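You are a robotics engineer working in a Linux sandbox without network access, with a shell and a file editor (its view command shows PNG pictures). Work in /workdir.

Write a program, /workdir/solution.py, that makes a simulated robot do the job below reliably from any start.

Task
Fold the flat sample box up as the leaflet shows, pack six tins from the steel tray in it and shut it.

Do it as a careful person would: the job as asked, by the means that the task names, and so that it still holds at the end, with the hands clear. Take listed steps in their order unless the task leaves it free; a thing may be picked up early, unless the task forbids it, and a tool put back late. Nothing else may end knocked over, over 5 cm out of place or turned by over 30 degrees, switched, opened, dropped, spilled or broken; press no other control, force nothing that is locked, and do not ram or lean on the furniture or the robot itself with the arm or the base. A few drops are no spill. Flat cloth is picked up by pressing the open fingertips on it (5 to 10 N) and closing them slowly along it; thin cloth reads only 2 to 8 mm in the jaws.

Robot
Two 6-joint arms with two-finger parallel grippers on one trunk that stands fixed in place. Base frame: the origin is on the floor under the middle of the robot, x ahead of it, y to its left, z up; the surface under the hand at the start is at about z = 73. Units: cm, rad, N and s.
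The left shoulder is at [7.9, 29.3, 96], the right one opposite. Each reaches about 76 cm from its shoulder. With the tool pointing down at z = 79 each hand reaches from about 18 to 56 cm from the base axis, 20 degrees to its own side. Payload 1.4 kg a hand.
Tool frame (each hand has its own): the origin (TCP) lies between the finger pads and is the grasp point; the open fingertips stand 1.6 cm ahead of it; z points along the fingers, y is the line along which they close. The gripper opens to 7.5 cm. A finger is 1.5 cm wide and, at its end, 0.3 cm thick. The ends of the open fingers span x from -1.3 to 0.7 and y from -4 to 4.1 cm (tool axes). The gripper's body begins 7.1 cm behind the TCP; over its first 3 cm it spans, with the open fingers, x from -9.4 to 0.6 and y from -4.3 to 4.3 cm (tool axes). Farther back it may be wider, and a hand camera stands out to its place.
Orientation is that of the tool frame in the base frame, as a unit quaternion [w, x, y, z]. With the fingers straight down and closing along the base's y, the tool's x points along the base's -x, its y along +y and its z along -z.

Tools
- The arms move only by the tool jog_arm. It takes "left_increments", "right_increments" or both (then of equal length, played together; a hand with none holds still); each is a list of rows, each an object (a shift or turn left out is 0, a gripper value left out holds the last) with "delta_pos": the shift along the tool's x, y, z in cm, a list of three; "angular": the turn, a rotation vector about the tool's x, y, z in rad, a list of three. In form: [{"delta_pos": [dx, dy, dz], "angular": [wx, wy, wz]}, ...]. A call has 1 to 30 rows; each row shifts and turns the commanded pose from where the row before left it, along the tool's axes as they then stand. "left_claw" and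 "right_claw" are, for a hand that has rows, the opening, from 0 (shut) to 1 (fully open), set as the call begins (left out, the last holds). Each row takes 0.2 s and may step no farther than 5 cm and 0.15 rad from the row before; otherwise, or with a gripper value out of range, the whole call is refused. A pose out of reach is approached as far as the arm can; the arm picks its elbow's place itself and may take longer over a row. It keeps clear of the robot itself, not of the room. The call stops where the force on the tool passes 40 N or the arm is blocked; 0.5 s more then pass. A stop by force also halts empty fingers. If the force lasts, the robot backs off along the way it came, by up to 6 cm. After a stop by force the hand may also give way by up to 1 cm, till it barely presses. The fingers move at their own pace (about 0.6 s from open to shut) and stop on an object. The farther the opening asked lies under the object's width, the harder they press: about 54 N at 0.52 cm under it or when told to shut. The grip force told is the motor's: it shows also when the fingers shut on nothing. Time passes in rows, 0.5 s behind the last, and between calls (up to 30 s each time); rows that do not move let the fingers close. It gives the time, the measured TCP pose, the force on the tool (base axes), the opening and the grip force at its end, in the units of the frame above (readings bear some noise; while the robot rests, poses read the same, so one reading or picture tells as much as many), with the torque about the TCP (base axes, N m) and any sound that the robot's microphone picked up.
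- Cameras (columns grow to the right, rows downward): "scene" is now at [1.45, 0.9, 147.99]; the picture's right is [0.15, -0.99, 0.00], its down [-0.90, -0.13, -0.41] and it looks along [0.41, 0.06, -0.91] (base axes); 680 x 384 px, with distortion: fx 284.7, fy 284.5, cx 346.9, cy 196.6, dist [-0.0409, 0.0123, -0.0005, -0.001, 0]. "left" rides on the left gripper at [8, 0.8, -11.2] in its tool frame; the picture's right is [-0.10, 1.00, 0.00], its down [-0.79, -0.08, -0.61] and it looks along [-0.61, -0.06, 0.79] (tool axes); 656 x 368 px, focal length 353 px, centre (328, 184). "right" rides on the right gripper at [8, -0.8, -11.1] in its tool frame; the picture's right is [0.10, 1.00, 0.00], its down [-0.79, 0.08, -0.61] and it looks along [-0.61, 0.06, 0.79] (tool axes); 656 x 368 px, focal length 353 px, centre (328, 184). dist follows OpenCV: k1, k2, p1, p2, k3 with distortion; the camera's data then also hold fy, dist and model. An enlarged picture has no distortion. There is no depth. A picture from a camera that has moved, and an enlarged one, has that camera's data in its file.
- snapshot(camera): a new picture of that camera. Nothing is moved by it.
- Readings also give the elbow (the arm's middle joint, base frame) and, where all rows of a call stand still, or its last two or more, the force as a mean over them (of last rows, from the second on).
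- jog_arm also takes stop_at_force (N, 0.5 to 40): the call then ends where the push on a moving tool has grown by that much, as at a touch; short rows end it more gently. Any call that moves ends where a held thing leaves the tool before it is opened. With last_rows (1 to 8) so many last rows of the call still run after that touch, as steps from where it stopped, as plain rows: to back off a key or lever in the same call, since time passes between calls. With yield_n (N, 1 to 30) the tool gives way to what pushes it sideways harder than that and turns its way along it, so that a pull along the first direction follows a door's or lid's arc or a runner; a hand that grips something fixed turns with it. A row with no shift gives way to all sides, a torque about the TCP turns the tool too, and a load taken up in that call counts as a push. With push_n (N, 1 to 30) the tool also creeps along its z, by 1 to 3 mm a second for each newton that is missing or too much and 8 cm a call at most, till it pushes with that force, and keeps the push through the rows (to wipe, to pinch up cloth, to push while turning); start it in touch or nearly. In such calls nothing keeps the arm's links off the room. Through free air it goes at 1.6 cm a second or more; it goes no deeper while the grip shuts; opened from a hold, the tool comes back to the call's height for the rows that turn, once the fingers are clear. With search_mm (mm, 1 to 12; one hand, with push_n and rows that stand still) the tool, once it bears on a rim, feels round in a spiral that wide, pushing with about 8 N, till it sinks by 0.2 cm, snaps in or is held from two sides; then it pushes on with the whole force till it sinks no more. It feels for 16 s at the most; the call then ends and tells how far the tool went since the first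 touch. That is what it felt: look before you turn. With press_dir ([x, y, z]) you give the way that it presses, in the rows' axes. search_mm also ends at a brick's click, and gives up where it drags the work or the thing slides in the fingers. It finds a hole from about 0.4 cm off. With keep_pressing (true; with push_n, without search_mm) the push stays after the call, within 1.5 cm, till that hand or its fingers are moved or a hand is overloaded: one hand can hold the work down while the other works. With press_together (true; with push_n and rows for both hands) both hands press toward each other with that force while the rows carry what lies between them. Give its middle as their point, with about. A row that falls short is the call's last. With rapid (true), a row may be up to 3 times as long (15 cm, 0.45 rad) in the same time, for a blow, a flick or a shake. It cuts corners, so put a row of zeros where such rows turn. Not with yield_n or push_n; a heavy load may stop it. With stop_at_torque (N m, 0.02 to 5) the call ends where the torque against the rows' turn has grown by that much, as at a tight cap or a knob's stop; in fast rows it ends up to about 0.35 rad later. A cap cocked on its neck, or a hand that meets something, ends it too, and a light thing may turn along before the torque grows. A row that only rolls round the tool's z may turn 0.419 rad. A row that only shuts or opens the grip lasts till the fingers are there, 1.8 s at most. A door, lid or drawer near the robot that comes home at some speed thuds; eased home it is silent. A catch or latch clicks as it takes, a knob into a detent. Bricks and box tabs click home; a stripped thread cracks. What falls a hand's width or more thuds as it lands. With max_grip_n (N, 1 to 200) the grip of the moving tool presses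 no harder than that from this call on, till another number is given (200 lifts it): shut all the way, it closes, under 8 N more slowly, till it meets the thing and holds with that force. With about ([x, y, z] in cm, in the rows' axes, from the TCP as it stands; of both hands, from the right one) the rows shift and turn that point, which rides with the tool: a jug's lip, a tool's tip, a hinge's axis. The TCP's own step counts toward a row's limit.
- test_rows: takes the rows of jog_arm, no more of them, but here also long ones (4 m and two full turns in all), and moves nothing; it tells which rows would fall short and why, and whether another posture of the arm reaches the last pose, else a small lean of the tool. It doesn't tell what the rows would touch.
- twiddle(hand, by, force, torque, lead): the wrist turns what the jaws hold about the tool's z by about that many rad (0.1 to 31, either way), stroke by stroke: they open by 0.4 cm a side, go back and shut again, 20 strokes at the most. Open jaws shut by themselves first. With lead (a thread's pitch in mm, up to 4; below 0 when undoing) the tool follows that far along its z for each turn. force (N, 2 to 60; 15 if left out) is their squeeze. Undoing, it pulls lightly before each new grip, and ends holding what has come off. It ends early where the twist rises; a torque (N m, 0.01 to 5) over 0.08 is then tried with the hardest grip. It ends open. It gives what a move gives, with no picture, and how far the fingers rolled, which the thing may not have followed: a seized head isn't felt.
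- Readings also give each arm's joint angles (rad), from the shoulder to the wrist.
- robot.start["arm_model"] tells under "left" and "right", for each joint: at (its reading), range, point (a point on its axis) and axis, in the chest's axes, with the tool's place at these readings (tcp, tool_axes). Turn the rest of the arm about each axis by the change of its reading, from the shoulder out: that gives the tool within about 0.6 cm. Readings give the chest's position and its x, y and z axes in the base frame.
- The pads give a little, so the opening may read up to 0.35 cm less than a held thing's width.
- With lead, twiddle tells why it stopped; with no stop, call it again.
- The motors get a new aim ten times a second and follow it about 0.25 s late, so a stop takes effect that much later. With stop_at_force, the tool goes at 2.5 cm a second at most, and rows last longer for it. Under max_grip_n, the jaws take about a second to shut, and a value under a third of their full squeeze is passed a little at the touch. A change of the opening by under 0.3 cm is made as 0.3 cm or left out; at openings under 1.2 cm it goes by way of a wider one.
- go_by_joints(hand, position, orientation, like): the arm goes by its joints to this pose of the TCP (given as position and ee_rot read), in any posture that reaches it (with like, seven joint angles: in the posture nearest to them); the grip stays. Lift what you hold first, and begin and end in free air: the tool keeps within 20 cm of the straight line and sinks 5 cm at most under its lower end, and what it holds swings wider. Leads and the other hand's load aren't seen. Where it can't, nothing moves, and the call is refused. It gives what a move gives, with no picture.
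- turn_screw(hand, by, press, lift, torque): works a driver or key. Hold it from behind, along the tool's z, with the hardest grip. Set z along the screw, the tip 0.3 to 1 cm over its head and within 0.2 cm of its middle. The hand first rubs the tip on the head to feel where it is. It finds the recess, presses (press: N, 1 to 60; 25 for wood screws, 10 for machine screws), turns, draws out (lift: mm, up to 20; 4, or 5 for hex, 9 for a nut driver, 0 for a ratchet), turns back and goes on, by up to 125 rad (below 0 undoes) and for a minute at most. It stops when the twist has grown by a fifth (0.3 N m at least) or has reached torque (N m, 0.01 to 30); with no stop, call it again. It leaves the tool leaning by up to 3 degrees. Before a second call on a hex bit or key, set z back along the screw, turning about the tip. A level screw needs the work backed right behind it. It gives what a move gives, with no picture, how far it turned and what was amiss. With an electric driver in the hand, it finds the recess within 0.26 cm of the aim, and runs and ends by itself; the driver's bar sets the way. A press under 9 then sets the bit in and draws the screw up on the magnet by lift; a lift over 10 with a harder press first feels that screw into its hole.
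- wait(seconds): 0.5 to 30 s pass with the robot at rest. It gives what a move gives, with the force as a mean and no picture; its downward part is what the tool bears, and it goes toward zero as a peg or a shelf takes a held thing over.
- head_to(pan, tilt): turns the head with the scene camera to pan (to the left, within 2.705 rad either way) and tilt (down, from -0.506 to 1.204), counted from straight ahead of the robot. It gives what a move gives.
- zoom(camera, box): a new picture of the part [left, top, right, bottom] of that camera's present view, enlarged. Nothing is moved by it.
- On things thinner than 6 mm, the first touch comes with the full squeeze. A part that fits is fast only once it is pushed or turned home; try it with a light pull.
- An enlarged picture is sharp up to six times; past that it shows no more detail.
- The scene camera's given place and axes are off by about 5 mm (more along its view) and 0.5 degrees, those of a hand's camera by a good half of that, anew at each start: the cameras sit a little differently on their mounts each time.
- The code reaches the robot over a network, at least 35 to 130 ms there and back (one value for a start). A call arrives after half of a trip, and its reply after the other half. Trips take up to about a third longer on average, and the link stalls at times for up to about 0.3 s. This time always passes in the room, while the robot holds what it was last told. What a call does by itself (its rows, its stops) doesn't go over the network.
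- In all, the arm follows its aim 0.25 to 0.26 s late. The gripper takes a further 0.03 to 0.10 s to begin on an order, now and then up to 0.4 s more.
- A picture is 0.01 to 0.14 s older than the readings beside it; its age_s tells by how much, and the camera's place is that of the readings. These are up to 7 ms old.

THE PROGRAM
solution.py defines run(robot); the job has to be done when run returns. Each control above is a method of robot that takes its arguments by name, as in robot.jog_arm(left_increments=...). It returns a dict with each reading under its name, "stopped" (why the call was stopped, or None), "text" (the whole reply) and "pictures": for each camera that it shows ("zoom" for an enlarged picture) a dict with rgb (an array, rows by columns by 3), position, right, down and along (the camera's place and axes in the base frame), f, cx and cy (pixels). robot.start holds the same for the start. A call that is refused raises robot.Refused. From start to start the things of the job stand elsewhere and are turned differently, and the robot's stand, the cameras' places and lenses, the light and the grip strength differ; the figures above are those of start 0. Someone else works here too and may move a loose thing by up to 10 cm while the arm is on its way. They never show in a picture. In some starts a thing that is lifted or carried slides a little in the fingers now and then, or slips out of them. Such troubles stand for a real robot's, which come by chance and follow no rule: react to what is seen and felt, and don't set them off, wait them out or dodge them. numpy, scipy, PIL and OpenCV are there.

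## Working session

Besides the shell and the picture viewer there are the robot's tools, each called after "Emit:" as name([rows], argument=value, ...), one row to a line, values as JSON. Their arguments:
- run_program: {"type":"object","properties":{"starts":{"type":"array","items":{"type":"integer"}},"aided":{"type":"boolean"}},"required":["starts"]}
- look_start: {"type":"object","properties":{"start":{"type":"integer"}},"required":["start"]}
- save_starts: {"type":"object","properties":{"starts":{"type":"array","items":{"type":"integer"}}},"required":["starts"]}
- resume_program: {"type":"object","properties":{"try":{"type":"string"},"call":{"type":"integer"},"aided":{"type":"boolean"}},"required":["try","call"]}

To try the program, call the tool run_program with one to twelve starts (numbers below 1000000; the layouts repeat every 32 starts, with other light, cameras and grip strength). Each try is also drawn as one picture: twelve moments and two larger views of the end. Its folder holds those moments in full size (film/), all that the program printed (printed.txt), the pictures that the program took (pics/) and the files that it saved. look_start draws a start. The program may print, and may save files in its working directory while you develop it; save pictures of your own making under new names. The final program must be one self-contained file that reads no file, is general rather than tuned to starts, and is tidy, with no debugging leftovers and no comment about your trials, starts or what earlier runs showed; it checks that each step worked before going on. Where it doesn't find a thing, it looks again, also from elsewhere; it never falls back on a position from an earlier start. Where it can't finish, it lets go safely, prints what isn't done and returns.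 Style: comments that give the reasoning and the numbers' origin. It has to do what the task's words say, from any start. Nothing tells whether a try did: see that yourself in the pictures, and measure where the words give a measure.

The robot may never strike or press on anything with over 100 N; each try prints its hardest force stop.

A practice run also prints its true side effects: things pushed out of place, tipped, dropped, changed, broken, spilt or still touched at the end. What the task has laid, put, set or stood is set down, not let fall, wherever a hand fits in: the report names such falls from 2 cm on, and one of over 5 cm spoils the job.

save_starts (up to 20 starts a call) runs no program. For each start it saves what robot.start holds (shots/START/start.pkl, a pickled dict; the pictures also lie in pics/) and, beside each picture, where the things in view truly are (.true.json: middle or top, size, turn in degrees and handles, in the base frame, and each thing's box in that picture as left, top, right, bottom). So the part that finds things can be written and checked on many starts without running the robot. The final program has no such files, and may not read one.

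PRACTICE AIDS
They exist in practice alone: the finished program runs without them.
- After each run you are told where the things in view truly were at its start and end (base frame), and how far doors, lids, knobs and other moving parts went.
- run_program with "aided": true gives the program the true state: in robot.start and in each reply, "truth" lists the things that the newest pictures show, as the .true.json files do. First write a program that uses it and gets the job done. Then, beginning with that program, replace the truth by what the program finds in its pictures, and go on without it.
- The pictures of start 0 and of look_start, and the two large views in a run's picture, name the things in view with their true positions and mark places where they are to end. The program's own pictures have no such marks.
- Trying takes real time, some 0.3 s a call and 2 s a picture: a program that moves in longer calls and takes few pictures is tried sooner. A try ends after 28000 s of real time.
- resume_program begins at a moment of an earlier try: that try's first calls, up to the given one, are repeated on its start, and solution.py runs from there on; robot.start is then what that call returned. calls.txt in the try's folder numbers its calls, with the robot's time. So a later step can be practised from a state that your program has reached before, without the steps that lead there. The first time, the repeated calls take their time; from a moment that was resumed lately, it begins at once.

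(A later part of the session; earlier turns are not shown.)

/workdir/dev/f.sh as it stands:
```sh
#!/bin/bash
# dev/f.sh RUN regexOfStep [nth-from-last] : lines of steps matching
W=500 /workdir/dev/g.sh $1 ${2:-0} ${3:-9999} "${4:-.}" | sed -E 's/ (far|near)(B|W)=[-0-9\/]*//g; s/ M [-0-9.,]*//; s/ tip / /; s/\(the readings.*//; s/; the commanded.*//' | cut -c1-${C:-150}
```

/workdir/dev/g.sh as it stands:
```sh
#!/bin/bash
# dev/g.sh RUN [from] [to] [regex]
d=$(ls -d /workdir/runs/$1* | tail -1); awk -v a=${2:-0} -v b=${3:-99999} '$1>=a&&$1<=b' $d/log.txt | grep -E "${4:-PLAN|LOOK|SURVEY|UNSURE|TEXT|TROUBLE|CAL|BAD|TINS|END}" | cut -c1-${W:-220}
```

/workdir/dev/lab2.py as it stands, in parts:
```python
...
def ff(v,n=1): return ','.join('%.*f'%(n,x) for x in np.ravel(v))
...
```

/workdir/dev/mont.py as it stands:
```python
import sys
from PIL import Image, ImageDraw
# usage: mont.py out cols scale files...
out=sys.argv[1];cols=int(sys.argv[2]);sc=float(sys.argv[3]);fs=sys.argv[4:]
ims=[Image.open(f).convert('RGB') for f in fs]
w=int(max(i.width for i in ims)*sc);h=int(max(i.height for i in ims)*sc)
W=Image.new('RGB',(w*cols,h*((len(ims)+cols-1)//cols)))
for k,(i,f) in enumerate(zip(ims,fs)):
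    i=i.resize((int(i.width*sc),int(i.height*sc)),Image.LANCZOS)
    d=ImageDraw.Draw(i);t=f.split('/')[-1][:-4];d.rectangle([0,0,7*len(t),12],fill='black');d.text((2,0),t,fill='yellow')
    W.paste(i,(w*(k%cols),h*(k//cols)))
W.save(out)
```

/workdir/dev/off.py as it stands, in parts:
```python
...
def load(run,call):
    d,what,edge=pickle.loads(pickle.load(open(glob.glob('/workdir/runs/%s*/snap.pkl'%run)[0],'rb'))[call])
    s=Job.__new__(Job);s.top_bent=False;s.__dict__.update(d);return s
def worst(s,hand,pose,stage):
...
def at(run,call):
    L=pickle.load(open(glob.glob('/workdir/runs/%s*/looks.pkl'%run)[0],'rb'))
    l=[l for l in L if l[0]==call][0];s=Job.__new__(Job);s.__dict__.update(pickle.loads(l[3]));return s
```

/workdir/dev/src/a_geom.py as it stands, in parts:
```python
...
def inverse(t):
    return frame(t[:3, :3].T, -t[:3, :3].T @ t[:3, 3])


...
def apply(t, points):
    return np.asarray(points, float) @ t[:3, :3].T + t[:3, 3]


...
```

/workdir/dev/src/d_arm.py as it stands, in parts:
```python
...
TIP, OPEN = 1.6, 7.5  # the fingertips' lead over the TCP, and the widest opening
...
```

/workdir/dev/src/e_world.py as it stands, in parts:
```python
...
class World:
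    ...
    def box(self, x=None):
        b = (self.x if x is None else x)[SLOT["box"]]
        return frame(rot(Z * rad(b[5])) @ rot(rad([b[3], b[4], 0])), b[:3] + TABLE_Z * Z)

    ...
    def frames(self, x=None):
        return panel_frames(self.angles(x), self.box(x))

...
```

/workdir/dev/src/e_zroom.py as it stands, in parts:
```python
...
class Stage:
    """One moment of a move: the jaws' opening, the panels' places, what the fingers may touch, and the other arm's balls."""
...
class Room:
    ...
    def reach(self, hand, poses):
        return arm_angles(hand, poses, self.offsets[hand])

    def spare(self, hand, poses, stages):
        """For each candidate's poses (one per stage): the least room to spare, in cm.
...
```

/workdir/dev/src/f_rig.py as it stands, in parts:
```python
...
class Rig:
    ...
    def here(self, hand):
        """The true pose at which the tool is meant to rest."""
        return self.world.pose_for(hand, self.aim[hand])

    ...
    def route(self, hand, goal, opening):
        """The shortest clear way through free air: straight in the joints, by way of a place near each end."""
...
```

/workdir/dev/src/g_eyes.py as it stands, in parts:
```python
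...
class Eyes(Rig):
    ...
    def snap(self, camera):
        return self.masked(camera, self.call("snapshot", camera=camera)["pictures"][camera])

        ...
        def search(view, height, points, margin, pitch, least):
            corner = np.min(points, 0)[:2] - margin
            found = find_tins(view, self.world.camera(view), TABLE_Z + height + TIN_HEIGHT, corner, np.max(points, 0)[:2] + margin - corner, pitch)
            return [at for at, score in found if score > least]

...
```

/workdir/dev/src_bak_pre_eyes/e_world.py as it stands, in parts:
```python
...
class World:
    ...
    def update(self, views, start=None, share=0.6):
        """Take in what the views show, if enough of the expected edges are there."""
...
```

```bash
cd /workdir; cat > dev/t.py <<'E'
exec(open('/workdir/dev/off.py').read())
s=at('065_start0',877);goal=s.here('right');B=s.world.box()
st=Stage(0,s.world.frames())
print(s.room.spare('right',goal[None,None],[st]),worst(s,'right',goal,st),s.room.reach('right',goal))
s0=at('065_start0',871)
s.aim['right']=s0.aim['right'];s.world.opening['right']=s0.world.opening['right'];print(s.world.opening,s.room.reach('right',s.here('right')))
poses=s.route('right',goal,0)
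for p in [s.here('right')]+poses:
    T=inverse(B)@p;print(ff(apply(T,TIP*Z)),ff(T[:3,2],2),ff(T[:3,0],2),s.room.spare('right',p[None,None],[st]).round(2),worst(s,'right',p,st))
E
python3 dev/t.py; cat dev/src/d_arm.py
```

```text
[0.7] [(0.7, 'flap', [0.4, 0.3, 1.0]), (0.71, 'lid', [0.4, 0.3, 1.0])] (array([-0.73,  0.89,  1.33,  1.3 ,  0.83, -0.79]), np.float64(0.18238925753272617))
{'left': 0.0, 'right': 3.53} (array([-0.48,  0.28,  1.47,  1.39,  1.57, -0.48]), np.float64(0.09401644630190309))
-9.6,-24.7,24.4 0.00,0.00,-1.00 -1.00,0.02,-0.00 [0.88] [(8.94, 'flap', [0.5, 1.4, 1.0]), (11.86, 'near wing', [-0.6, 1.4, 1.0])]
-8.9,-24.6,22.9 0.01,0.08,-1.00 -1.00,0.02,-0.00 [1.04] [(7.47, 'flap', [0.5, 1.4, -1.0]), (10.58, 'near wing', [0.5, 1.4, 1.0])]
-8.2,-24.5,21.4 0.01,0.15,-0.99 -1.00,0.01,-0.01 [1.2] [(5.98, 'flap', [0.5, 1.4, -1.0]), (9.32, 'near wing', [0.5, 1.4, 1.0])]
-7.5,-24.4,20.0 0.02,0.22,-0.97 -1.00,0.02,-0.02 [1.36] [(4.52, 'flap', [0.5, 1.4, -1.0]), (8.1, 'near wing', [0.5, 1.4, 1.0])]
-6.9,-24.3,18.6 0.04,0.30,-0.95 -1.00,0.02,-0.03 [1.52] [(3.08, 'flap', [0.5, 1.4, -1.0]), (6.98, 'near wing', [0.5, 1.4, 1.0])]
-6.3,-24.2,17.2 0.06,0.37,-0.93 -1.00,0.03,-0.05 [1.66] [(1.66, 'flap', [0.5, 1.4, -1.0]), (5.75, 'lid', [0.5, 1.4, -1.0])]
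-5.7,-24.2,15.8 0.08,0.43,-0.90 -1.00,0.05,-0.07 [0.28] [(0.28, 'flap', [0.5, 1.4, -1.0]), (4.37, 'lid', [0.5, 1.4, -1.0])]
-5.2,-24.1,14.5 0.11,0.49,-0.86 -0.99,0.06,-0.09 [-0.51] [(-0.51, 'flap', [0.5, 0.9, 1.0]), (3.03, 'lid', [0.5, 1.4, -1.0])]
-4.7,-24.1,13.2 0.14,0.55,-0.82 -0.99,0.09,-0.11 [-0.48] [(-0.48, 'flap', [0.5, 1.4, 1.0]), (1.74, 'lid', [0.5, 1.4, -1.0])]
-4.2,-24.1,11.9 0.18,0.60,-0.78 -0.98,0.11,-0.14 [-0.27] [(-0.27, 'flap', [0.5, 1.4, 1.0]), (0.62, 'lid', [0.5, 1.4, 1.0])]
-3.8,-24.1,10.6 0.22,0.64,-0.73 -0.98,0.15,-0.16 [0.01] [(0.01, 'flap', [0.5, 1.4, 1.0]), (0.02, 'lid', [0.5, 1.4, 1.0])]
-3.4,-24.2,9.4 0.26,0.68,-0.68 -0.97,0.18,-0.18 [0.7] [(0.7, 'flap', [0.4, 0.3, 1.0]), (0.71, 'lid', [0.4, 0.3, 1.0])]


# ---------------------------------------------------------------- the arms
# Link sizes (cm) and joint ranges (rad) are those of robot.start["arm_model"].
# The left arm is the mirror image of the right one.
SIGN = {"left": -1, "right": 1}
SHOULDER_OUT, SHOULDER_Z, UPPER_ARM, FOREARM, FOREARM_BEND, WRIST_LINK = 2.0, 96.0, 26.4, 25.22, 0.2403, 7.39
WRIST_TO_TCP = np.array([4.41, 0.0, 16.63])
JOINT_LOW = np.array([-2.583, -1.536, 0.035, -1.536, 0.035, -2.059])
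JOINT_HIGH = np.array([3.019, 2.059, 3.054, 1.536, 3.107, 2.059])


def arm_base(hand):
    return np.array([6.0, -30.0 * SIGN[hand], 0.0])


def arm_chain(hand, q):
    """The tool's pose for six joint angles, and each joint's point and axis."""
    s = SIGN[hand]
    plane = rot(Z * s * q[0])
    out, across = plane[:, 0], plane[:, 1]
    points = [arm_base(hand), arm_base(hand) + SHOULDER_OUT * out + SHOULDER_Z * Z]
    for length, slope in ((UPPER_ARM, q[1]), (FOREARM, q[1] + q[2] - FOREARM_BEND), (WRIST_LINK, sum(q[1:4]))):
        points.append(points[-1] + length * (np.sin(slope) * out + np.cos(slope) * Z))
    wrist = plane @ rot(Y * sum(q[1:4])) @ rot(X * s * (q[4] - np.pi / 2))
    r = wrist @ rot(Z * s * q[5])
    joint_axes = [s * Z, across, across, across, s * wrist[:, 0], s * wrist[:, 2]]
    return frame(r, points[-1] + r @ WRIST_TO_TCP), np.array(points + points[-1:]), np.array(joint_axes)


def arm_angles(hand, poses, offset=0.0):
    """Elbow-up joint angles for tool poses (any number), and the room left to the nearest joint limit.

    The limits also hold for the joints' readings, which are less than the angles by the offset.
    """
    s = SIGN[hand]
    r = poses[..., :3, :3]
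    wrist = poses[..., :3, 3] - r @ WRIST_TO_TCP - arm_base(hand)
    bearing = np.arctan2(wrist[..., 1], wrist[..., 0])
    c, n = np.cos(bearing)[..., None], np.sin(bearing)[..., None]
    out, across = c * r[..., 0, :] + n * r[..., 1, :], c * r[..., 1, :] - n * r[..., 0, :]
    pitch = np.arctan2(out[..., 2], r[..., 2, 2]) % (2 * np.pi)
    far = np.hypot(wrist[..., 0], wrist[..., 1]) - SHOULDER_OUT - WRIST_LINK * np.sin(pitch)
    up = wrist[..., 2] - SHOULDER_Z - WRIST_LINK * np.cos(pitch)
    cosine = (far ** 2 + up ** 2 - UPPER_ARM ** 2 - FOREARM ** 2) / (2 * UPPER_ARM * FOREARM)
    bend = np.arccos(np.clip(cosine, -1, 1))
    lean = np.arctan2(far, up) - np.arctan2(FOREARM * np.sin(bend), UPPER_ARM + FOREARM * np.cos(bend))
    q = np.stack([s * bearing, lean, bend + FOREARM_BEND, pitch - lean - bend - FOREARM_BEND,
                  np.pi / 2 - s * np.arcsin(np.clip(across[..., 2], -1, 1)),
                  s * np.arctan2(across[..., 0], across[..., 1])], -1)
    room = np.minimum(q - JOINT_LOW - np.maximum(offset, 0), JOINT_HIGH + np.minimum(offset, 0) - q).min(-1)
    return q, np.minimum(room, np.where(cosine < 1, 0.5 * bend - 0.1, -0.1 - 3 * (cosine - 1)))


# The hand in its tool frame, from the robot's description and its outline in the
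# hand cameras. A finger's cross sections: z, x from, x to, thickness.
FINGER = ((1.6, -0.6, 0.7, 0.28), (-1.4, -4.1, 0.7, 0.8), (-6.2, -9.4, 0.7, 2.5))
TIP, OPEN = 1.6, 7.5  # the fingertips' lead over the TCP, and the widest opening


def box_corners(x, y, z):
    return np.array([[a, b, c] for a in x for b in y for c in z], float)


def finger_pieces(opening):
    """The corners of each finger's two convex halves."""
    pieces = []
    for side in (1, -1):
        rings = [box_corners((x0, x1), side * (opening / 2 + np.array([0, thick])), (z,)) for z, x0, x1, thick in FINGER]
        pieces += [np.vstack(rings[:2]), np.vstack(rings[1:])]
    return pieces


def hand_pieces(opening):
    half = max(4.6, opening / 2 + 2.6)
    return finger_pieces(opening) + [box_corners((-9.4, 0.9), (-half, half), (-6.4, -10.1))]


WRIST_PIECES = [box_corners((-7.6, -1.2), (-3.2, 3.2), (-10, -20)),  # the gripper's motor
                box_corners((5.5, 10.8), (-3, 3), (-10, -14.8)),  # the camera
                box_corners((-2, 7), (-1.3, 1.3), (-12, -15))]  # its stalk


def link_piece(a, b, radius):
    return np.vstack([p + box_corners(*[(-radius, radius)] * 3) * 0.85 for p in (a, b)])


def arm_pieces(hand, q, opening):
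    """Convex pieces that cover the whole arm, in the base frame."""
    tool, points, _ = arm_chain(hand, q)
    links = [link_piece(a, b, r) for a, b, r in zip(points[1:4], points[2:5], (6, 5, 4.5))]
    return [apply(tool, piece) for piece in hand_pieces(opening) + WRIST_PIECES] + links


def sag(hand, q):
    """How far the joints give under the arm's weight, beyond their mean (degrees).

    Hand-camera views of a known object give 0.25 and 0.6 degrees per N m at the
    elbow and the wrist; the masses (kg) need only be rough for that.
    """
    tool, points, joint_axes = arm_chain(hand, q)
    loads = ((1.0, (points[2] + points[3]) / 2), (0.4, points[4]), (0.8, apply(tool, [-3.5, 0, -10])))
    torque = [sum(0.0981 * m * joint_axes[j] @ np.cross(at - points[j], -Z) for m, at in loads[j - 2:]) for j in (2, 3)]
    return np.array([0, 0, 0.25 * (torque[0] - 4.0), 0.6 * (torque[1] - 0.7), 0, 0])
```

```bash
cd /workdir; C=210 dev/f.sh 065_start9 318 372
```

```text
318 r -2.7,14.3,-0.1 z 0.00,0.01,-1.00 e -1.3,-1.3,1.3 F 3,-2,25 w 7.44 0
319 r -2.8,14.4,-0.1 z -0.00,0.01,-1.00 e -1.3,-1.1,1.3 F -2,-3,26 w 7.08 10
320 r -2.5,12.4,1.0 z 0.02,0.47,-0.88 e -0.6,1.1,1.7 F 2,-1,15 w 4.34 0
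321 r -2.5,13.1,1.4 z 0.01,0.47,-0.88 e -0.1,0.6,0.8 F -4,-0,9 w 5.5 0
322 r -2.6,14.3,7.2 z 0.01,0.07,-1.00 e 0.0,-0.2,-0.2 F 5,0,-2 w 7.49 0
323 LOOK r 50/50 w3/271 s50 box 41.6,-21.5,11.3 40.2,-21.9,11.0 rim=3/0 far=82/82 farF=80/79 near=83/83 nearF=82/81
323 STEP doubling the front wall t=478 real=1376
323 PLAN rim right along -2.7 flip 1 skew 0 back 1.8 top 44
324 r -2.5,14.1,2.0 z 0.00,-0.04,-1.00 e 0.1,-0.4,0.0 F -0,-1,3 w 7.49 0
325 check r 25/26 w4/200 s21 box 41.7,-21.4,11.3 40.2,-21.9,11.0 rim=3/0 far=82/82 farF=80/79 near=83/83 nearF=82/81
326 r -2.5,14.2,0.8 z 0.01,-0.04,-1.00 e 0.1,-0.4,-0.0 F -1,-0,2 w 7.49 0
327 r -2.5,14.2,0.1 z 0.01,-0.04,-1.00 e 0.0,-0.4,0.1 F 1,0,2 w 7.49 0
328 r -2.6,14.3,-0.0 z 0.00,-0.04,-1.00 e 0.0,-0.3,0.3 F 3,-0,7 w 7.49 0
329 r -2.6,14.4,-0.2 z 0.00,-0.03,-1.00 e -1.3,-1.4,1.3 F -1,-6,23 w 7.44 0
330 r -2.6,14.3,-0.2 z 0.01,-0.02,-1.00 e -1.3,-1.4,1.2 F 3,2,24 w 7.49 0
331 r -2.6,14.3,-0.2 z 0.01,-0.02,-1.00 e -1.3,-1.4,1.2 F -1,-1,23 w 7.49 0
332 r -2.7,14.3,-0.2 z 0.01,-0.03,-1.00 e -1.3,-1.4,1.2 F 2,1,23 w 7.39 11
333 r -2.5,13.1,1.6 z 0.01,0.49,-0.87 e -0.6,1.7,2.1 F -0,1,25 w 6.72 8
334 r -2.6,14.0,1.8 z 0.00,0.45,-0.89 e -0.2,0.5,0.7 F -2,-1,9 w 7.44 0
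335 r -2.7,14.4,7.1 z 0.00,0.07,-1.00 e -0.0,-0.1,-0.3 F 1,-0,-3 w 7.49 0
336 LOOK r 49/49 w4/267 s49 box 41.7,-21.4,11.1 40.2,-21.9,11.0 rim=7/6 inner=3/4 far=82/82 farF=80/79 near=84/83 nearF=82/81
336 STEP doubling the front wall t=495 real=1426
336 PLAN rim right along -2.7 flip 1 skew 0 back 1.9 top 52
337 r -2.5,14.1,2.4 z 0.00,-0.04,-1.00 e 0.1,-0.4,-0.2 F -2,-1,3 w 7.49 0
338 check r 25/25 w4/211 s22 box 41.7,-21.5,11.2 40.2,-21.9,11.0 rim=8/6 inner=3/4 far=82/82 farF=80/79 near=84/83 nearF=82/81
339 r -2.6,14.2,0.7 z 0.01,-0.04,-1.00 e 0.0,-0.2,-0.1 F -1,-1,3 w 7.49 0
340 r -2.6,14.1,0.1 z 0.01,-0.04,-1.00 e -0.0,-0.3,0.0 F 0,-0,3 w 7.49 0
341 r -2.6,14.2,-0.0 z 0.01,-0.04,-1.00 e 0.0,-0.3,0.3 F -5,-2,9 w 7.49 0
342 r -2.7,14.4,-0.2 z -0.00,-0.03,-1.00 e -1.3,-1.3,1.2 F 0,-4,23 w 7.46 0
343 r -2.6,14.2,-0.2 z 0.01,-0.02,-1.00 e -1.3,-1.3,1.2 F 3,1,24 w 7.49 0
344 r -2.6,14.3,-0.2 z 0.00,-0.03,-1.00 e -1.3,-1.3,1.2 F -2,-2,22 w 7.49 0
345 r -2.7,14.3,-0.2 z 0.01,-0.03,-1.00 e -1.3,-1.3,1.2 F 0,-1,23 w 7.32 14
346 r -2.6,13.0,1.5 z 0.01,0.49,-0.87 e -0.7,1.7,2.1 F 1,2,22 w 6.48 8
347 r -2.6,13.9,1.8 z 0.01,0.45,-0.89 e -0.2,0.5,0.6 F 3,1,6 w 7.44 0
348 r -2.6,14.3,7.1 z 0.00,0.07,-1.00 e 0.0,-0.1,-0.4 F -1,-1,-2 w 7.46 0
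349 LOOK r 49/49 w3/266 s50 box 41.7,-21.5,11.1 40.3,-22.0,11.0 rim=12/11 inner=5/5 far=82/82 farF=80/79 near=84/83 nearF=82/81
349 STEP doubling the front wall t=512 real=1479
349 PLAN left m0.1 z 0.0,-0.7,-0.7 | at -2,-5,2 z 0.0,-0.0,-1.0
350 r -2.6,-5.2,3.5 z 0.01,-0.00,-1.00 e -0.1,-0.3,0.1 F 4,-2,-2 w 4.25 0
351 check r 62/64 w4/332 s58 box 41.6,-21.8,11.0 40.3,-22.0,11.0 rim=12 inner=5 far=83/82 farF=80 near=83/83 nearF=82/81
352 r -2.3,-4.9,1.1 z 0.01,-0.00,-1.00 e 0.1,-0.1,0.2 F -4,1,1 w 2.52 0
353 r -2.4,-5.1,0.3 z 0.01,-0.00,-1.00 e 0.0,-0.3,0.1 F 0,0,0 w 0.74 0
354 r -2.3,-5.1,0.1 z 0.01,-0.00,-1.00 e 0.1,-0.3,0.2 F -2,1,1 w 0.0 0
355 r -2.3,-5.2,-0.1 z 0.01,-0.00,-1.00 e 0.1,-0.3,0.3 F -0,-0,6 w 0.0 0
356 r -2.4,-5.2,-0.2 z 0.00,-0.01,-1.00 e -0.3,0.9,1.2 F 1,-1,26 w 0.0 0
357 l -0.2,20.8,5.4 z -0.00,-0.71,-0.71 e -0.2,0.2,0.4 F 1,-1,0 w 0.0 41
358 check l 70/75 w5/217 s63 box 41.5,-21.6,11.4 40.3,-22.0,11.0 rim=11/11 inner=5/5 far=82/82 farF=81 near=83/83 nearF=82
359 l -0.4,18.4,0.9 z -0.01,-0.71,-0.71 e -0.4,0.3,0.3 F -1,2,2 w 0.0 41
360 l 0.1,15.5,3.6 z -0.00,-0.71,-0.71 e -0.3,0.3,0.1 F 4,-3,-4 w 0.0 41
361 l -0.0,13.7,6.1 z -0.00,-0.71,-0.71 e -0.3,0.2,0.0 F 0,0,-3 w 0.0 41
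362 l 0.0,11.3,8.1 z -0.00,-0.71,-0.70 e -0.3,0.3,0.1 F -2,4,-1 w 0.0 41
363 l -0.1,8.4,8.9 z 0.00,-0.71,-0.70 e -0.3,0.3,0.3 F -4,5,2 w 0.0 41
364 l -0.1,5.2,8.3 z 0.00,-0.70,-0.71 e -0.4,0.3,0.3 F -3,4,1 w 0.0 41
365 l -0.2,15.4,9.3 z -0.00,-0.71,-0.71 e -0.2,0.0,-0.1 F 2,-1,-2 w 0.0 41
366 LOOK l 81/83 w2/271 s78 r2 box 41.4,-21.5,11.3 40.3,-22.0,11.0 rim=12/11 inner=5/5 far=81/82 farF=81 near=83/83 nearF=82
366 STEP doubling the front wall t=534 real=1544
366 PLAN left m0.2 z 0.0,-0.7,-0.7 | at -2,-5,2 z 0.0,-0.0,-1.0
367 l -0.2,20.8,5.3 z 0.01,-0.71,-0.71 e -0.2,0.2,0.3 F 1,-1,3 w 0.0 40
368 check l 71/78 w7/217 s62 box 41.4,-21.6,11.5 40.3,-22.0,11.0 rim=12/11 inner=5/5 far=81/82 farF=81 near=83/83 nearF=82
369 l -0.4,18.5,0.7 z -0.01,-0.70,-0.71 e -0.3,0.3,0.2 F -3,2,2 w 0.0 41
370 l -0.0,15.5,3.6 z 0.00,-0.71,-0.70 e -0.4,0.3,0.0 F 0,0,-3 w 0.0 41
371 l 0.1,13.7,6.1 z 0.00,-0.71,-0.70 e -0.1,0.2,-0.1 F 0,3,-2 w 0.0 41
372 l -0.1,11.4,8.0 z -0.00,-0.71,-0.71 e -0.2,0.3,-0.1 F 0,-0,-3 w 0.0 41
```

```bash
cd /workdir; C=200 dev/f.sh 065_start19 395 480 | grep -v "^[0-9]* check" | tail -52
```

```text
(no output)
```

```bash
cd /workdir; W=200 dev/g.sh 065_start13 0 999 'TINS|TROUBLE|END' | cut -c1-150; python3 - <<'E'
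import json,glob
for f in sorted(glob.glob('/workdir/shots/13/pics/*scene*.true.json')):
    for t in json.load(open(f)) if isinstance(json.load(open(f)),list) else json.load(open(f))['things']:
        if 'tin' in t['name'] or 'tray' in t['name']: print(t['name'],t.get('centre'))
E
```

```text
5 TINS 3 edge 29.2 tray 44,18,146 stand ['66,-56,100,-3'] loose 3 packed []
10 TINS 3 edge 29.0 tray 44,17,146 stand ['66,-57,100,-3'] loose 3 packed []
15 TINS 6 edge 29.0 tray 45,12,56 stand ['66,-55,100,-3'] loose 6 packed []
34 TINS 3 edge 29.0 tray 45,12,56 stand ['66,-55,96,-3'] loose 3 packed []
38 TINS 3 edge 29.0 tray 45,12,56 stand ['66,-56,96,-3'] loose 3 packed []
42 TINS 6 edge 29.0 tray 45,12,56 stand ['66,-54,96,-3'] loose 6 packed []
112 TINS 3 edge 29.0 tray 45,12,56 stand ['66,-55,95,-3'] loose 3 packed []
117 TINS 3 edge 29.0 tray 45,12,56 stand ['65,-56,95,-4'] loose 3 packed []
122 TINS 6 edge 29.0 tray 45,12,56 stand ['66,-54,95,-3'] loose 6 packed []
162 TROUBLE stopped in row 2 (right hand): the force on the tool passed its limit at 40 N (the readings are from after the stop); the commanded pose i
170 TINS 3 edge 29.0 tray 45,12,56 stand ['66,-53,90,-3'] loose 3 packed []
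174 TINS 3 edge 29.0 tray 45,12,56 stand ['66,-54,90,-4'] loose 3 packed []
178 TINS 6 edge 29.0 tray 45,12,56 stand ['66,-52,90,-3'] loose 6 packed []
249 TINS 3 edge 29.2 tray 45,12,56 stand ['66,-55,95,-3'] loose 3 packed []
254 TINS 3 edge 29.2 tray 45,12,56 stand ['66,-56,95,-4'] loose 3 packed []
259 TINS 6 edge 29.2 tray 45,12,56 stand ['66,-53,95,-3'] loose 6 packed []
283 TINS 3 edge 29.2 tray 45,12,56 stand ['66,-55,96,-3'] loose 3 packed []
287 TINS 3 edge 29.2 tray 45,12,56 stand ['66,-56,96,-3'] loose 3 packed []
291 TINS 6 edge 29.2 tray 45,12,56 stand ['66,-54,96,-3'] loose 6 packed []
315 TINS 6 edge 29.2 tray 45,12,56 stand ['66,-55,96,-3'] loose 6 packed []
410 TROUBLE the ears block the inner wall ['double_front', 'roll_front', 'roll']
420 TINS 6 edge 29.0 tray 45,12,56 stand ['66,-55,96,-3'] loose 6 packed []
455 END real=2004
tin [42.1, 14.0, 74.5]
tin [52.7, 16.1, 74.5]
tin [37.9, 7.7, 74.5]
tin [46.4, 20.3, 74.5]
tin [48.5, 9.8, 74.5]
tin [44.2, 3.5, 74.5]
```

```bash
cd /workdir; p=runs/065_start13/pics; ls $p | grep png | sort -n | head -14 | tr '\n' ' '; ls runs/065_start13/film; tail -3 runs/065_start19/log.txt | cut -c1-200; C=200 dev/f.sh 065_start19 0 999 'STEP doub' 
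```

```text
000_left.png 000_right.png 000_scene.png 003_scene.png 004_zoom.png 005_zoom.png 007_scene.png 008_zoom.png 009_zoom.png 010_zoom.png 012_scene.png 013_zoom.png 014_zoom.png 015_zoom.png 00_0s.png
01_37s.png
02_66s.png
03_115s.png
04_156s.png
05_212s.png
06_309s.png
07_359s.png
08_411s.png
09_479s.png
10_561s.png
11_641s.png
371 TEXT ['stopped in row 2 (left hand): the held thing left the tool; the commanded pose is now the measured one']
371 l tip 0.4,6.5,3.9 z 0.23,-0.37,-0.90 e 0.0,0.0,0.0 F -1,3,3 M 0.06,-0.00,0.02 w 3.64 5
371 END real=1837
241 STEP doubling the front wall t=400 real=1231
253 STEP doubling the front wall t=421 real=1288
264 STEP doubling the front wall t=438 real=1333
275 STEP doubling the front wall t=452 real=1372
292 STEP doubling the front wall t=475 real=1449
304 STEP doubling the front wall t=496 real=1523
354 STEP doubling the front wall t=564 real=1758
```

```bash
cd /workdir; p=runs/065_start13; python3 dev/mont.py /tmp/m.png 3 0.62 $p/pics/003_scene.png $p/pics/005_zoom.png $p/pics/015_zoom.png $p/film/01_37s.png $p/film/06_309s.png $p/film/11_641s.png; C=200 dev/f.sh 065_start19 290 371 | grep -v "^[0-9]* check" | tail -75 | grep -v -E "^(30[5-9]|31[0-2]) r"
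```

```text
299 r -1.9,12.5,3.2 z 0.01,0.84,-0.54 e 0.2,0.3,0.8 F -4,-0,9 w 0.24 60
300 r -2.0,12.6,3.1 z 0.01,0.85,-0.53 e 0.2,0.6,1.3 F 4,-3,10 w 0.22 60
301 r -2.2,11.5,3.5 z -0.01,0.13,-0.99 e -0.2,0.1,0.0 F -7,-2,1 w 0.22 60
302 r -2.2,11.5,3.5 z -0.00,0.13,-0.99 e -0.1,0.1,0.0 F 1,1,1 w 2.02 0
303 r -2.1,10.6,10.3 z -0.00,0.13,-0.99 e -0.1,0.1,-0.2 F -2,-0,-3 w 2.02 0
304 LOOK r 25/25 w10/296 s22 box 41.5,-22.1,10.5 41.4,-22.3,10.0 front=42/37 rim=50/57 inner=7/9 far=81/81 farF=76/81 near=82/81 nearF=86/86
304 STEP doubling the front wall t=496 real=1523
304 PLAN left m0.1 z 0.2,-0.7,-0.7 | at 0,-5,2 z 0.0,0.3,-1.0
311 l -0.7,16.6,10.1 z 0.21,-0.65,-0.73 e 0.0,-0.1,-0.0 F 1,-1,1 w 5.57 0
313 l -0.0,14.4,5.5 z 0.21,-0.65,-0.73 e 0.0,-0.0,-0.1 F -2,3,3 w 5.57 0
314 l 0.2,10.4,6.2 z 0.21,-0.66,-0.72 e 0.2,-0.0,0.0 F -1,6,3 w 5.56 0
315 l 0.2,8.4,5.6 z 0.21,-0.66,-0.72 e 0.3,-0.1,0.0 F -1,6,4 w 5.56 0
316 l 0.1,7.9,5.0 z 0.21,-0.63,-0.74 e 0.4,-0.1,0.2 F -2,8,3 w 5.56 0
317 l 0.2,6.9,4.8 z 0.21,-0.58,-0.78 e 0.6,-0.8,0.8 F -1,3,4 w 5.07 1
318 l 0.2,6.5,4.1 z 0.22,-0.50,-0.84 e 0.8,-1.5,1.2 F 1,0,6 w 4.34 1
319 l 0.2,6.6,4.0 z 0.22,-0.50,-0.84 e 0.9,-1.9,1.6 F 1,-3,6 w 4.35 2
320 l 0.3,6.6,3.7 z 0.22,-0.37,-0.90 e 1.3,-2.1,2.1 F -4,5,15 w 3.75 10
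321 l 0.2,8.5,5.3 z 0.22,-0.64,-0.73 e 0.2,0.0,-0.2 F 2,-5,-4 w 5.66 0
322 l 0.1,7.8,5.3 z 0.21,-0.64,-0.74 e 0.3,-0.1,0.2 F -3,5,3 w 5.33 0
323 l 0.2,7.0,4.8 z 0.21,-0.59,-0.78 e 0.4,-0.6,0.7 F -2,4,4 w 5.05 0
324 l 0.2,6.6,4.2 z 0.22,-0.51,-0.83 e 0.6,-1.2,1.2 F -2,5,4 w 4.56 1
325 l 0.3,6.7,4.0 z 0.22,-0.50,-0.84 e 0.9,-1.6,1.6 F 0,-2,6 w 4.58 2
326 l 0.2,6.5,3.7 z 0.22,-0.37,-0.90 e 1.0,-1.8,2.1 F -5,9,16 w 3.79 14
327 l -0.0,8.4,5.2 z 0.21,-0.64,-0.74 e 0.0,-0.0,-0.4 F 3,-5,-3 w 5.6 0
328 l 0.1,7.9,5.3 z 0.21,-0.64,-0.74 e 0.1,-0.1,0.1 F -1,5,2 w 5.31 0
329 l 0.1,7.2,4.8 z 0.21,-0.58,-0.79 e 0.2,-0.5,0.6 F -2,5,4 w 5.01 0
330 l 0.3,6.6,4.1 z 0.22,-0.50,-0.84 e 0.4,-1.0,1.0 F -2,4,5 w 4.37 1
331 l 0.3,6.8,3.9 z 0.22,-0.50,-0.84 e 0.7,-1.4,1.3 F 1,-2,5 w 4.4 1
332 l 0.3,6.7,3.8 z 0.22,-0.37,-0.90 e 1.0,-1.6,2.0 F -5,9,15 w 3.78 15
333 l 0.4,6.6,3.6 z 0.24,-0.35,-0.90 e 1.3,-1.7,2.6 F -7,8,23 w 3.79 7
334 l 0.1,8.5,5.2 z 0.22,-0.65,-0.73 e 0.1,0.0,-0.4 F 1,-2,-0 w 5.61 0
335 l -0.0,7.8,5.3 z 0.21,-0.64,-0.74 e 0.1,-0.0,-0.0 F -1,6,3 w 5.31 0
336 l 0.1,7.1,4.7 z 0.21,-0.58,-0.79 e 0.2,-0.4,0.5 F -2,5,3 w 5.01 0
337 l 0.3,6.6,4.1 z 0.21,-0.50,-0.84 e 0.5,-1.0,0.9 F -2,5,5 w 4.52 0
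338 l 0.2,6.8,3.8 z 0.22,-0.50,-0.84 e 0.6,-1.4,1.2 F -2,4,5 w 4.54 1
339 l 0.3,6.7,3.7 z 0.23,-0.37,-0.90 e 0.9,-1.6,1.8 F -5,7,14 w 3.79 15
340 l 0.3,6.7,3.6 z 0.23,-0.36,-0.90 e 1.2,-1.7,2.4 F -8,9,23 w 3.79 15
341 l 0.2,6.8,3.3 z 0.22,-0.14,-0.97 e 1.4,-2.3,2.8 F -7,5,26 w 3.35 28
342 l 0.5,6.3,4.0 z 0.24,-0.16,-0.96 e 0.4,-1.0,1.3 F -5,7,12 w 2.67 60
343 l 0.4,6.7,4.0 z 0.25,-0.41,-0.88 e 0.3,-0.6,1.4 F -6,4,16 w 1.89 60
344 l 0.5,6.6,4.2 z 0.24,-0.14,-0.96 e 0.4,-0.7,1.6 F -7,7,17 w 1.67 60
345 l 0.4,6.9,4.3 z 0.25,-0.39,-0.88 e 0.4,-0.4,1.6 F -10,7,23 w 1.23 60
346 l 0.5,6.9,4.2 z 0.25,-0.13,-0.96 e 0.4,-0.3,1.6 F -6,6,17 w 0.88 60
347 l 0.5,7.0,4.1 z 0.25,-0.40,-0.88 e 0.4,-0.3,1.5 F -10,7,22 w 1.23 14
348 l 0.5,6.9,4.1 z 0.25,-0.12,-0.96 e 0.4,-0.4,1.4 F -6,6,17 w 0.87 60
349 l 0.4,7.0,4.1 z 0.25,-0.40,-0.88 e 0.4,-0.4,1.5 F -8,6,20 w 1.23 15
350 l 0.5,7.0,4.1 z 0.25,-0.13,-0.96 e 0.4,-0.4,1.5 F -6,6,16 w 0.88 61
351 r 0.4,-4.2,3.3 z 0.05,0.25,-0.97 e -0.2,-0.0,-0.3 F 1,-1,-2 w 0.0 44
352 l 0.0,7.3,2.6 z 0.22,-0.12,-0.97 e 0.0,-0.0,-0.0 F 1,-3,-0 w 7.5 0
353 l -1.0,7.9,7.2 z 0.21,-0.11,-0.97 e 0.0,0.0,-0.3 F 1,-1,-3 w 7.5 0
354 LOOK l 45/54 w18/242 s29 r17 box 41.2,-22.2,9.7 41.4,-21.9,10.0 front=51/52 rim=64/18 inner=21/81 far=82 farF=77/83 near=82 nearF=85/86
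354 STEP doubling the front wall t=564 real=1758
354 PLAN left m0.2 z 0.2,-0.7,-0.7 | at 0,-5,2 z 0.0,0.3,-1.0
355 l -0.8,61.3,24.4 z 0.01,0.01,-1.00 e 0.1,0.0,-0.1 F 3,1,1 w 7.5 0
356 r 0.2,-4.2,3.3 z 0.04,0.25,-0.97 e -0.2,-0.0,-0.2 F 0,1,-1 w 0.0 44
358 r 0.2,-4.3,1.1 z 0.04,0.25,-0.97 e -0.2,-0.1,0.1 F -5,2,2 w 0.0 44
359 r 0.3,-4.2,0.5 z 0.04,0.25,-0.97 e -0.1,-0.0,0.1 F -1,-0,2 w 0.0 44
360 r 0.3,-4.2,0.4 z 0.04,0.25,-0.97 e -0.1,-0.1,0.4 F -0,-1,7 w 0.0 44
361 r 0.2,-4.4,0.1 z 0.04,0.25,-0.97 e -0.4,0.3,1.1 F -2,-1,25 w 0.0 44
362 l -0.6,13.9,9.7 z 0.21,-0.65,-0.73 e 0.1,-0.0,-0.1 F 0,-0,3 w 5.6 0
364 l -0.1,11.7,5.0 z 0.20,-0.65,-0.73 e -0.0,0.1,-0.2 F -1,4,2 w 5.6 0
365 l 0.2,9.0,5.1 z 0.21,-0.66,-0.72 e 0.1,-0.0,0.1 F -2,6,3 w 5.6 0
366 l 0.1,7.8,4.6 z 0.22,-0.65,-0.72 e 0.2,-0.0,0.2 F -2,6,3 w 5.6 0
367 l 0.1,7.7,4.5 z 0.21,-0.63,-0.75 e 0.3,-0.1,0.1 F -1,2,-0 w 5.31 0
368 l 0.1,7.4,4.6 z 0.21,-0.57,-0.80 e 0.3,-0.3,0.4 F -0,2,2 w 5.0 0
369 l 0.1,6.5,4.3 z 0.22,-0.51,-0.83 e 0.4,-0.9,1.1 F -1,5,5 w 4.45 2
370 l 0.1,6.8,3.9 z 0.21,-0.50,-0.84 e 0.6,-1.3,1.4 F -1,3,4 w 4.38 1
371 TEXT ['stopped in row 2 (left hand): the held thing left the tool
371 l 0.4,6.5,3.9 z 0.23,-0.37,-0.90 e 0.0,0.0,0.0 F -1,3,3 w 3.64 5
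371 END real=1837
```

View /tmp/m.png

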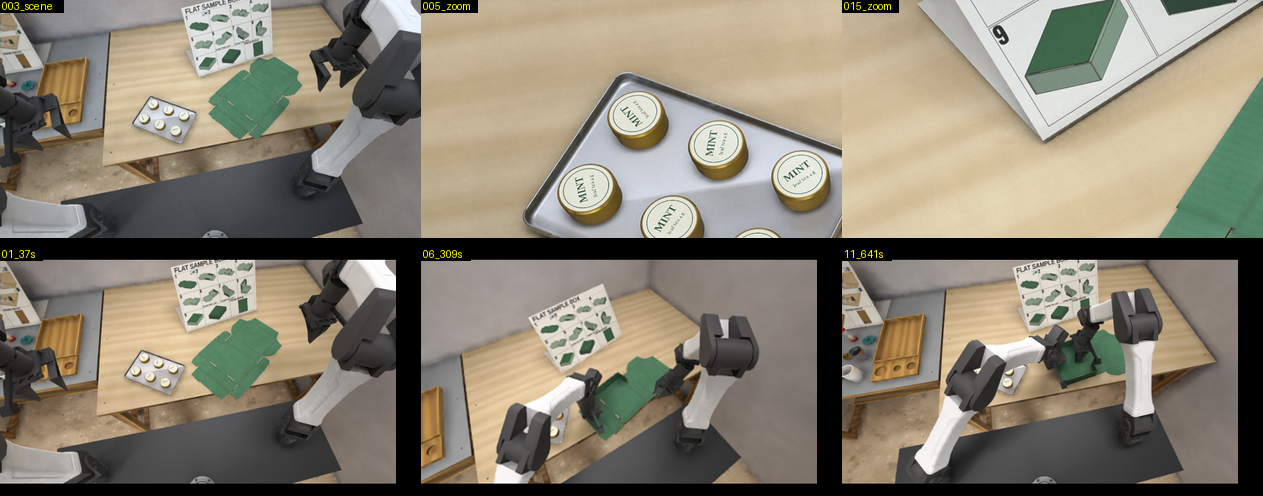

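```bash
cd /workdir; cat > dev/t.py <<'E'
exec(open('/workdir/dev/off.py').read())
S=pickle.load(open('/workdir/runs/065_start13/snap.pkl','rb'));last=None
for n in sorted(S):
    d,what,_=pickle.loads(S[n]);L=sorted(tuple(np.round(t[:2],1).tolist()) for t in d['room'].loose)
    if L!=last: print(n,what,L)
    last=L
E
python3 dev/t.py; C=200 dev/f.sh 065_start19 275 300;  C=200 dev/f.sh 065_start13 370 455 'STEP|LOOK|SURV|PLAN|TROUB|TEXT'
```

```text
0 finding the box []
15 raising the near side [(37.2, 8.2), (41.4, 14.6), (43.5, 4.0), (45.7, 21.0), (47.8, 10.3), (52.2, 16.7)]
52 raising the near side [(37.2, 7.9), (41.4, 14.3), (43.4, 3.7), (45.6, 20.7), (47.7, 10.0), (52.1, 16.4)]
132 raising the far side [(37.2, 7.9), (41.4, 14.3), (43.5, 3.6), (45.6, 20.6), (47.7, 9.9), (52.1, 16.3)]
178 raising the far side [(37.3, 7.8), (41.5, 14.2), (43.5, 3.6), (45.7, 20.6), (47.9, 10.0), (52.2, 16.3)]
291 folding the near front ear in [(37.3, 7.9), (41.5, 14.2), (43.6, 3.7), (45.7, 20.6), (47.9, 10.0), (52.2, 16.4)]
315 doubling the front wall [(37.4, 7.7), (41.6, 14.1), (43.2, 6.6), (45.8, 20.4), (47.9, 9.8), (52.2, 16.1)]
420 doubling the front wall [(37.4, 7.7), (41.5, 14.0), (43.2, 6.6), (45.7, 20.4), (47.9, 9.8), (52.2, 16.2)]
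275 LOOK r 53/53 w4/251 s53 box 41.9,-21.4,11.4 41.7,-22.0,11.0 rim=17/7 inner=5/16 far=84/85 farF=75/74 near=82/82 nearF=84/81
275 STEP doubling the front wall t=452 real=1372
275 PLAN left m0.7 z 0.0,-0.7,-0.7 | at -2,-5,2 z 0.0,0.0,-1.0
276 r -2.6,-4.8,3.1 z 0.00,-0.00,-1.00 e -0.2,0.0,-0.2 F 2,-0,-1 w 3.33 0
277 check r 64/70 w5/328 s56 box 41.9,-21.6,11.7 41.7,-22.0,11.0 rim=17 inner=6 far=85/85 farF=75/74 near=82/82 nearF=84/81
278 r -2.5,-4.7,0.8 z 0.00,-0.00,-1.00 e -0.1,0.1,-0.0 F -2,1,2 w 1.53 0
279 r -2.6,-4.8,0.2 z -0.00,0.00,-1.00 e -0.1,0.1,0.1 F -0,1,2 w 0.0 45
280 r -2.6,-4.8,0.2 z -0.00,0.00,-1.00 e -0.1,0.0,0.3 F -5,1,9 w 0.0 45
281 r -2.7,-4.9,-0.0 z -0.01,-0.00,-1.00 e -0.4,0.9,1.0 F -1,1,22 w 0.0 46
282 l 0.2,20.4,5.0 z 0.00,-0.70,-0.71 e 0.2,-0.2,-0.0 F 1,-0,2 w 0.0 46
283 check l 74/77 w5/213 s68 box 41.8,-21.9,11.4 41.7,-22.0,11.0 rim=17/7 inner=5/16 far=85/85 farF=76 near=82/82 nearF=84
284 l -0.1,18.1,0.7 z -0.00,-0.71,-0.71 e -0.1,0.0,0.0 F -3,3,3 w 0.0 46
285 l -0.2,15.7,3.5 z -0.01,-0.69,-0.72 e -0.2,0.6,-0.4 F 0,4,-3 w 0.0 45
286 l -0.2,15.3,3.9 z -0.00,-0.70,-0.71 e -0.3,0.7,-0.6 F 2,2,-3 w 0.0 46
287 l -0.1,13.4,6.0 z 0.00,-0.70,-0.71 e -0.3,0.8,-0.9 F -1,3,-4 w 0.0 46
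288 l 0.0,10.3,8.6 z 0.01,-0.73,-0.69 e -0.2,0.3,-0.3 F -3,7,2 w 0.0 46
289 l 0.1,7.7,8.8 z 0.00,-0.72,-0.69 e -0.0,0.2,-0.0 F -5,8,3 w 0.0 46
290 l 0.1,4.7,8.3 z 0.00,-0.71,-0.70 e 0.1,-0.1,0.3 F -5,8,3 w 0.0 46
291 l 0.1,14.8,9.5 z 0.00,-0.70,-0.71 e 0.1,-0.1,-0.1 F -2,-1,-1 w 0.0 46
292 LOOK l 49/50 w6/176 s47 r16 box 42.1,-21.9,10.9 41.7,-22.0,11.0 front=41/42 rim=20/9 inner=8/18 far=82 farF=76 near=82/80 nearF=84/86
292 STEP doubling the front wall t=475 real=1449
292 PLAN right m-0.1 z -0.0,-0.4,-0.9
293 l -0.4,60.9,24.4 z 0.01,-0.00,-1.00 e 0.1,-0.2,-0.0 F 2,1,0 w 0.0 46
294 r -2.7,-4.4,3.1 z 0.00,0.00,-1.00 e -0.2,0.1,-0.1 F 1,-1,-2 w 0.0 46
295 r -1.9,14.0,9.7 z -0.00,-0.36,-0.93 e 0.1,0.1,-0.1 F -7,-4,0 w 3.0 0
296 check r 60/63 w4/361 s54 box 42.1,-21.8,11.2 41.7,-22.0,11.0 front=40/42 rim=21/9 inner=8/18 far=80/79 farF=76/82 near=82/80 nearF=86/86
297 r -2.1,11.5,3.2 z -0.00,-0.36,-0.93 e 0.0,0.1,-0.0 F -6,-3,1 w 3.0 0
298 r -1.9,11.1,3.6 z -0.00,-0.38,-0.93 e 0.1,-0.3,0.4 F 0,1,6 w 0.28 60
299 r -1.9,12.5,3.2 z 0.01,0.84,-0.54 e 0.2,0.3,0.8 F -4,-0,9 w 0.24 60
300 r -2.0,12.6,3.1 z 0.01,0.85,-0.53 e 0.2,0.6,1.3 F 4,-3,10 w 0.22 60
375 LOOK r 36/36 w16/319 s29 box 42.3,-23.4,8.8 42.8,-23.1,9.0 front=42/34 rim=50/58 inner=7/4 far=82/81 farF=83/85 near=81/81 nearF=86/86
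375 STEP doubling the front wall t=545 real=1712
375 PLAN left m-0.7 z 0.4,-0.6,-0.7 | at -2,-5,2 z 0.2,0.1,-1.0
410 TROUBLE the ears block the inner wall ['double_front', 'roll_front', 'roll']
418 SURVEY  260/272 w29/784 s234 r185 box 42.3,-23.1,8.5 42.8,-23.1,8.0 front=41 rim=61 inner=19 far=85 farF=83 near=80/81 nearF=86
420 STEP doubling the front wall t=598 real=1878
420 PLAN left m-0.3 z 0.4,-0.6,-0.7 | at 0,-2,2 z 0.0,0.3,-1.0
455 TEXT ['stopped in row 2 (left hand): the held thing left the tool
```

```bash
cd /workdir; cat > dev/t.py <<'E'
import re,glob,pickle
for n in (0,20,6,14,23,30,2,4,10,13,19):
    d='/workdir/runs/065_start%d/'%n;lines=open(d+'log.txt').read().split('\n');L=pickle.load(open(d+'looks.pkl','rb'))
    # the roll: first line with w 5.5x after a PLAN in doubling
    k=[i for i,l in enumerate(lines) if re.search(r' [lr] tip .* w 5\.6 0| w 5\.5[5-9] 0',l) and 'doubling' in [x for x in lines[:i] if 'STEP' in x][-1] and '|' in [x for x in lines[:i] if 'PLAN' in x][-1]][0]
    c=int(lines[k].split()[0]);a={}
    for l in L:
        if l[0]<=c+1: a.update(l[4].get('a',{}))
    print(n,c,[x for x in lines[:k] if 'PLAN' in x][-1][9:40],' '.join('%s=%.0f'%(q.replace(' front ear','F'),a[q]) for q in('near','far','near front ear','far front ear','front','rim','inner')))
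    out=[]
    for l in lines[k+2:]:
        if 'LOOK' in l or 'TROUBLE' in l or 'END' in l: out.append(l[:20]);break
        m=re.match(r'\d+ [lr] tip (\S+) z (\S+) e (\S+) F (\S+) M \S+ w (\S+) (\S+)',l)
        if m and float(m[5])>2.9 and float(m[5])<7: t=m[1].split(',');out.append('%s/%s:%s'%(t[1],t[2],m[4].split(',')[2]))
    print('    ',' '.join(out))
E
python3 dev/t.py
```

```text
0 464 left m0.4 z 0.4,-0.6,-0.7 | at  near=80 far=80 nearF=86 farF=84 front=38 rim=42 inner=17
     15.1/5.1:4 10.5/6.1:2 8.6/5.7:3 7.9/5.2:3 7.2/4.9:3 6.5/4.3:7 6.6/4.2:8 6.9/3.2:8 485 LOOK l 15/15 w6/Traceback (most recent call last):
  File "/workdir/dev/t.py", line 5, in <module>
    k=[i for i,l in enumerate(lines) if re.search(r' [lr] tip .* w 5\.6 0| w 5\.5[5-9] 0',l) and 'doubling' in [x for x in lines[:i] if 'STEP' in x][-1] and '|' in [x for x in lines[:i] if 'PLAN' in x][-1]][0]
      ~~~~~~~~~~~~~~~~~~~~~~~~~~~~~~~~~~~~~~~~~~~~~~~~~~~~~~~~~~~~~~~~~~~~~~~~~~~~~~~~~~~~~~~~~~~~~~~~~~~~~~~~~~~~~~~~~~~~~~~~~~~~~~~~~~~~~~~~~~~~~~~~~~~~~~~~~~~~~~~~~~~~~~~~~~~~~~~~~~~~~~~~~~~~~~~~~~~~~~~~^^^
IndexError: list index out of range
```

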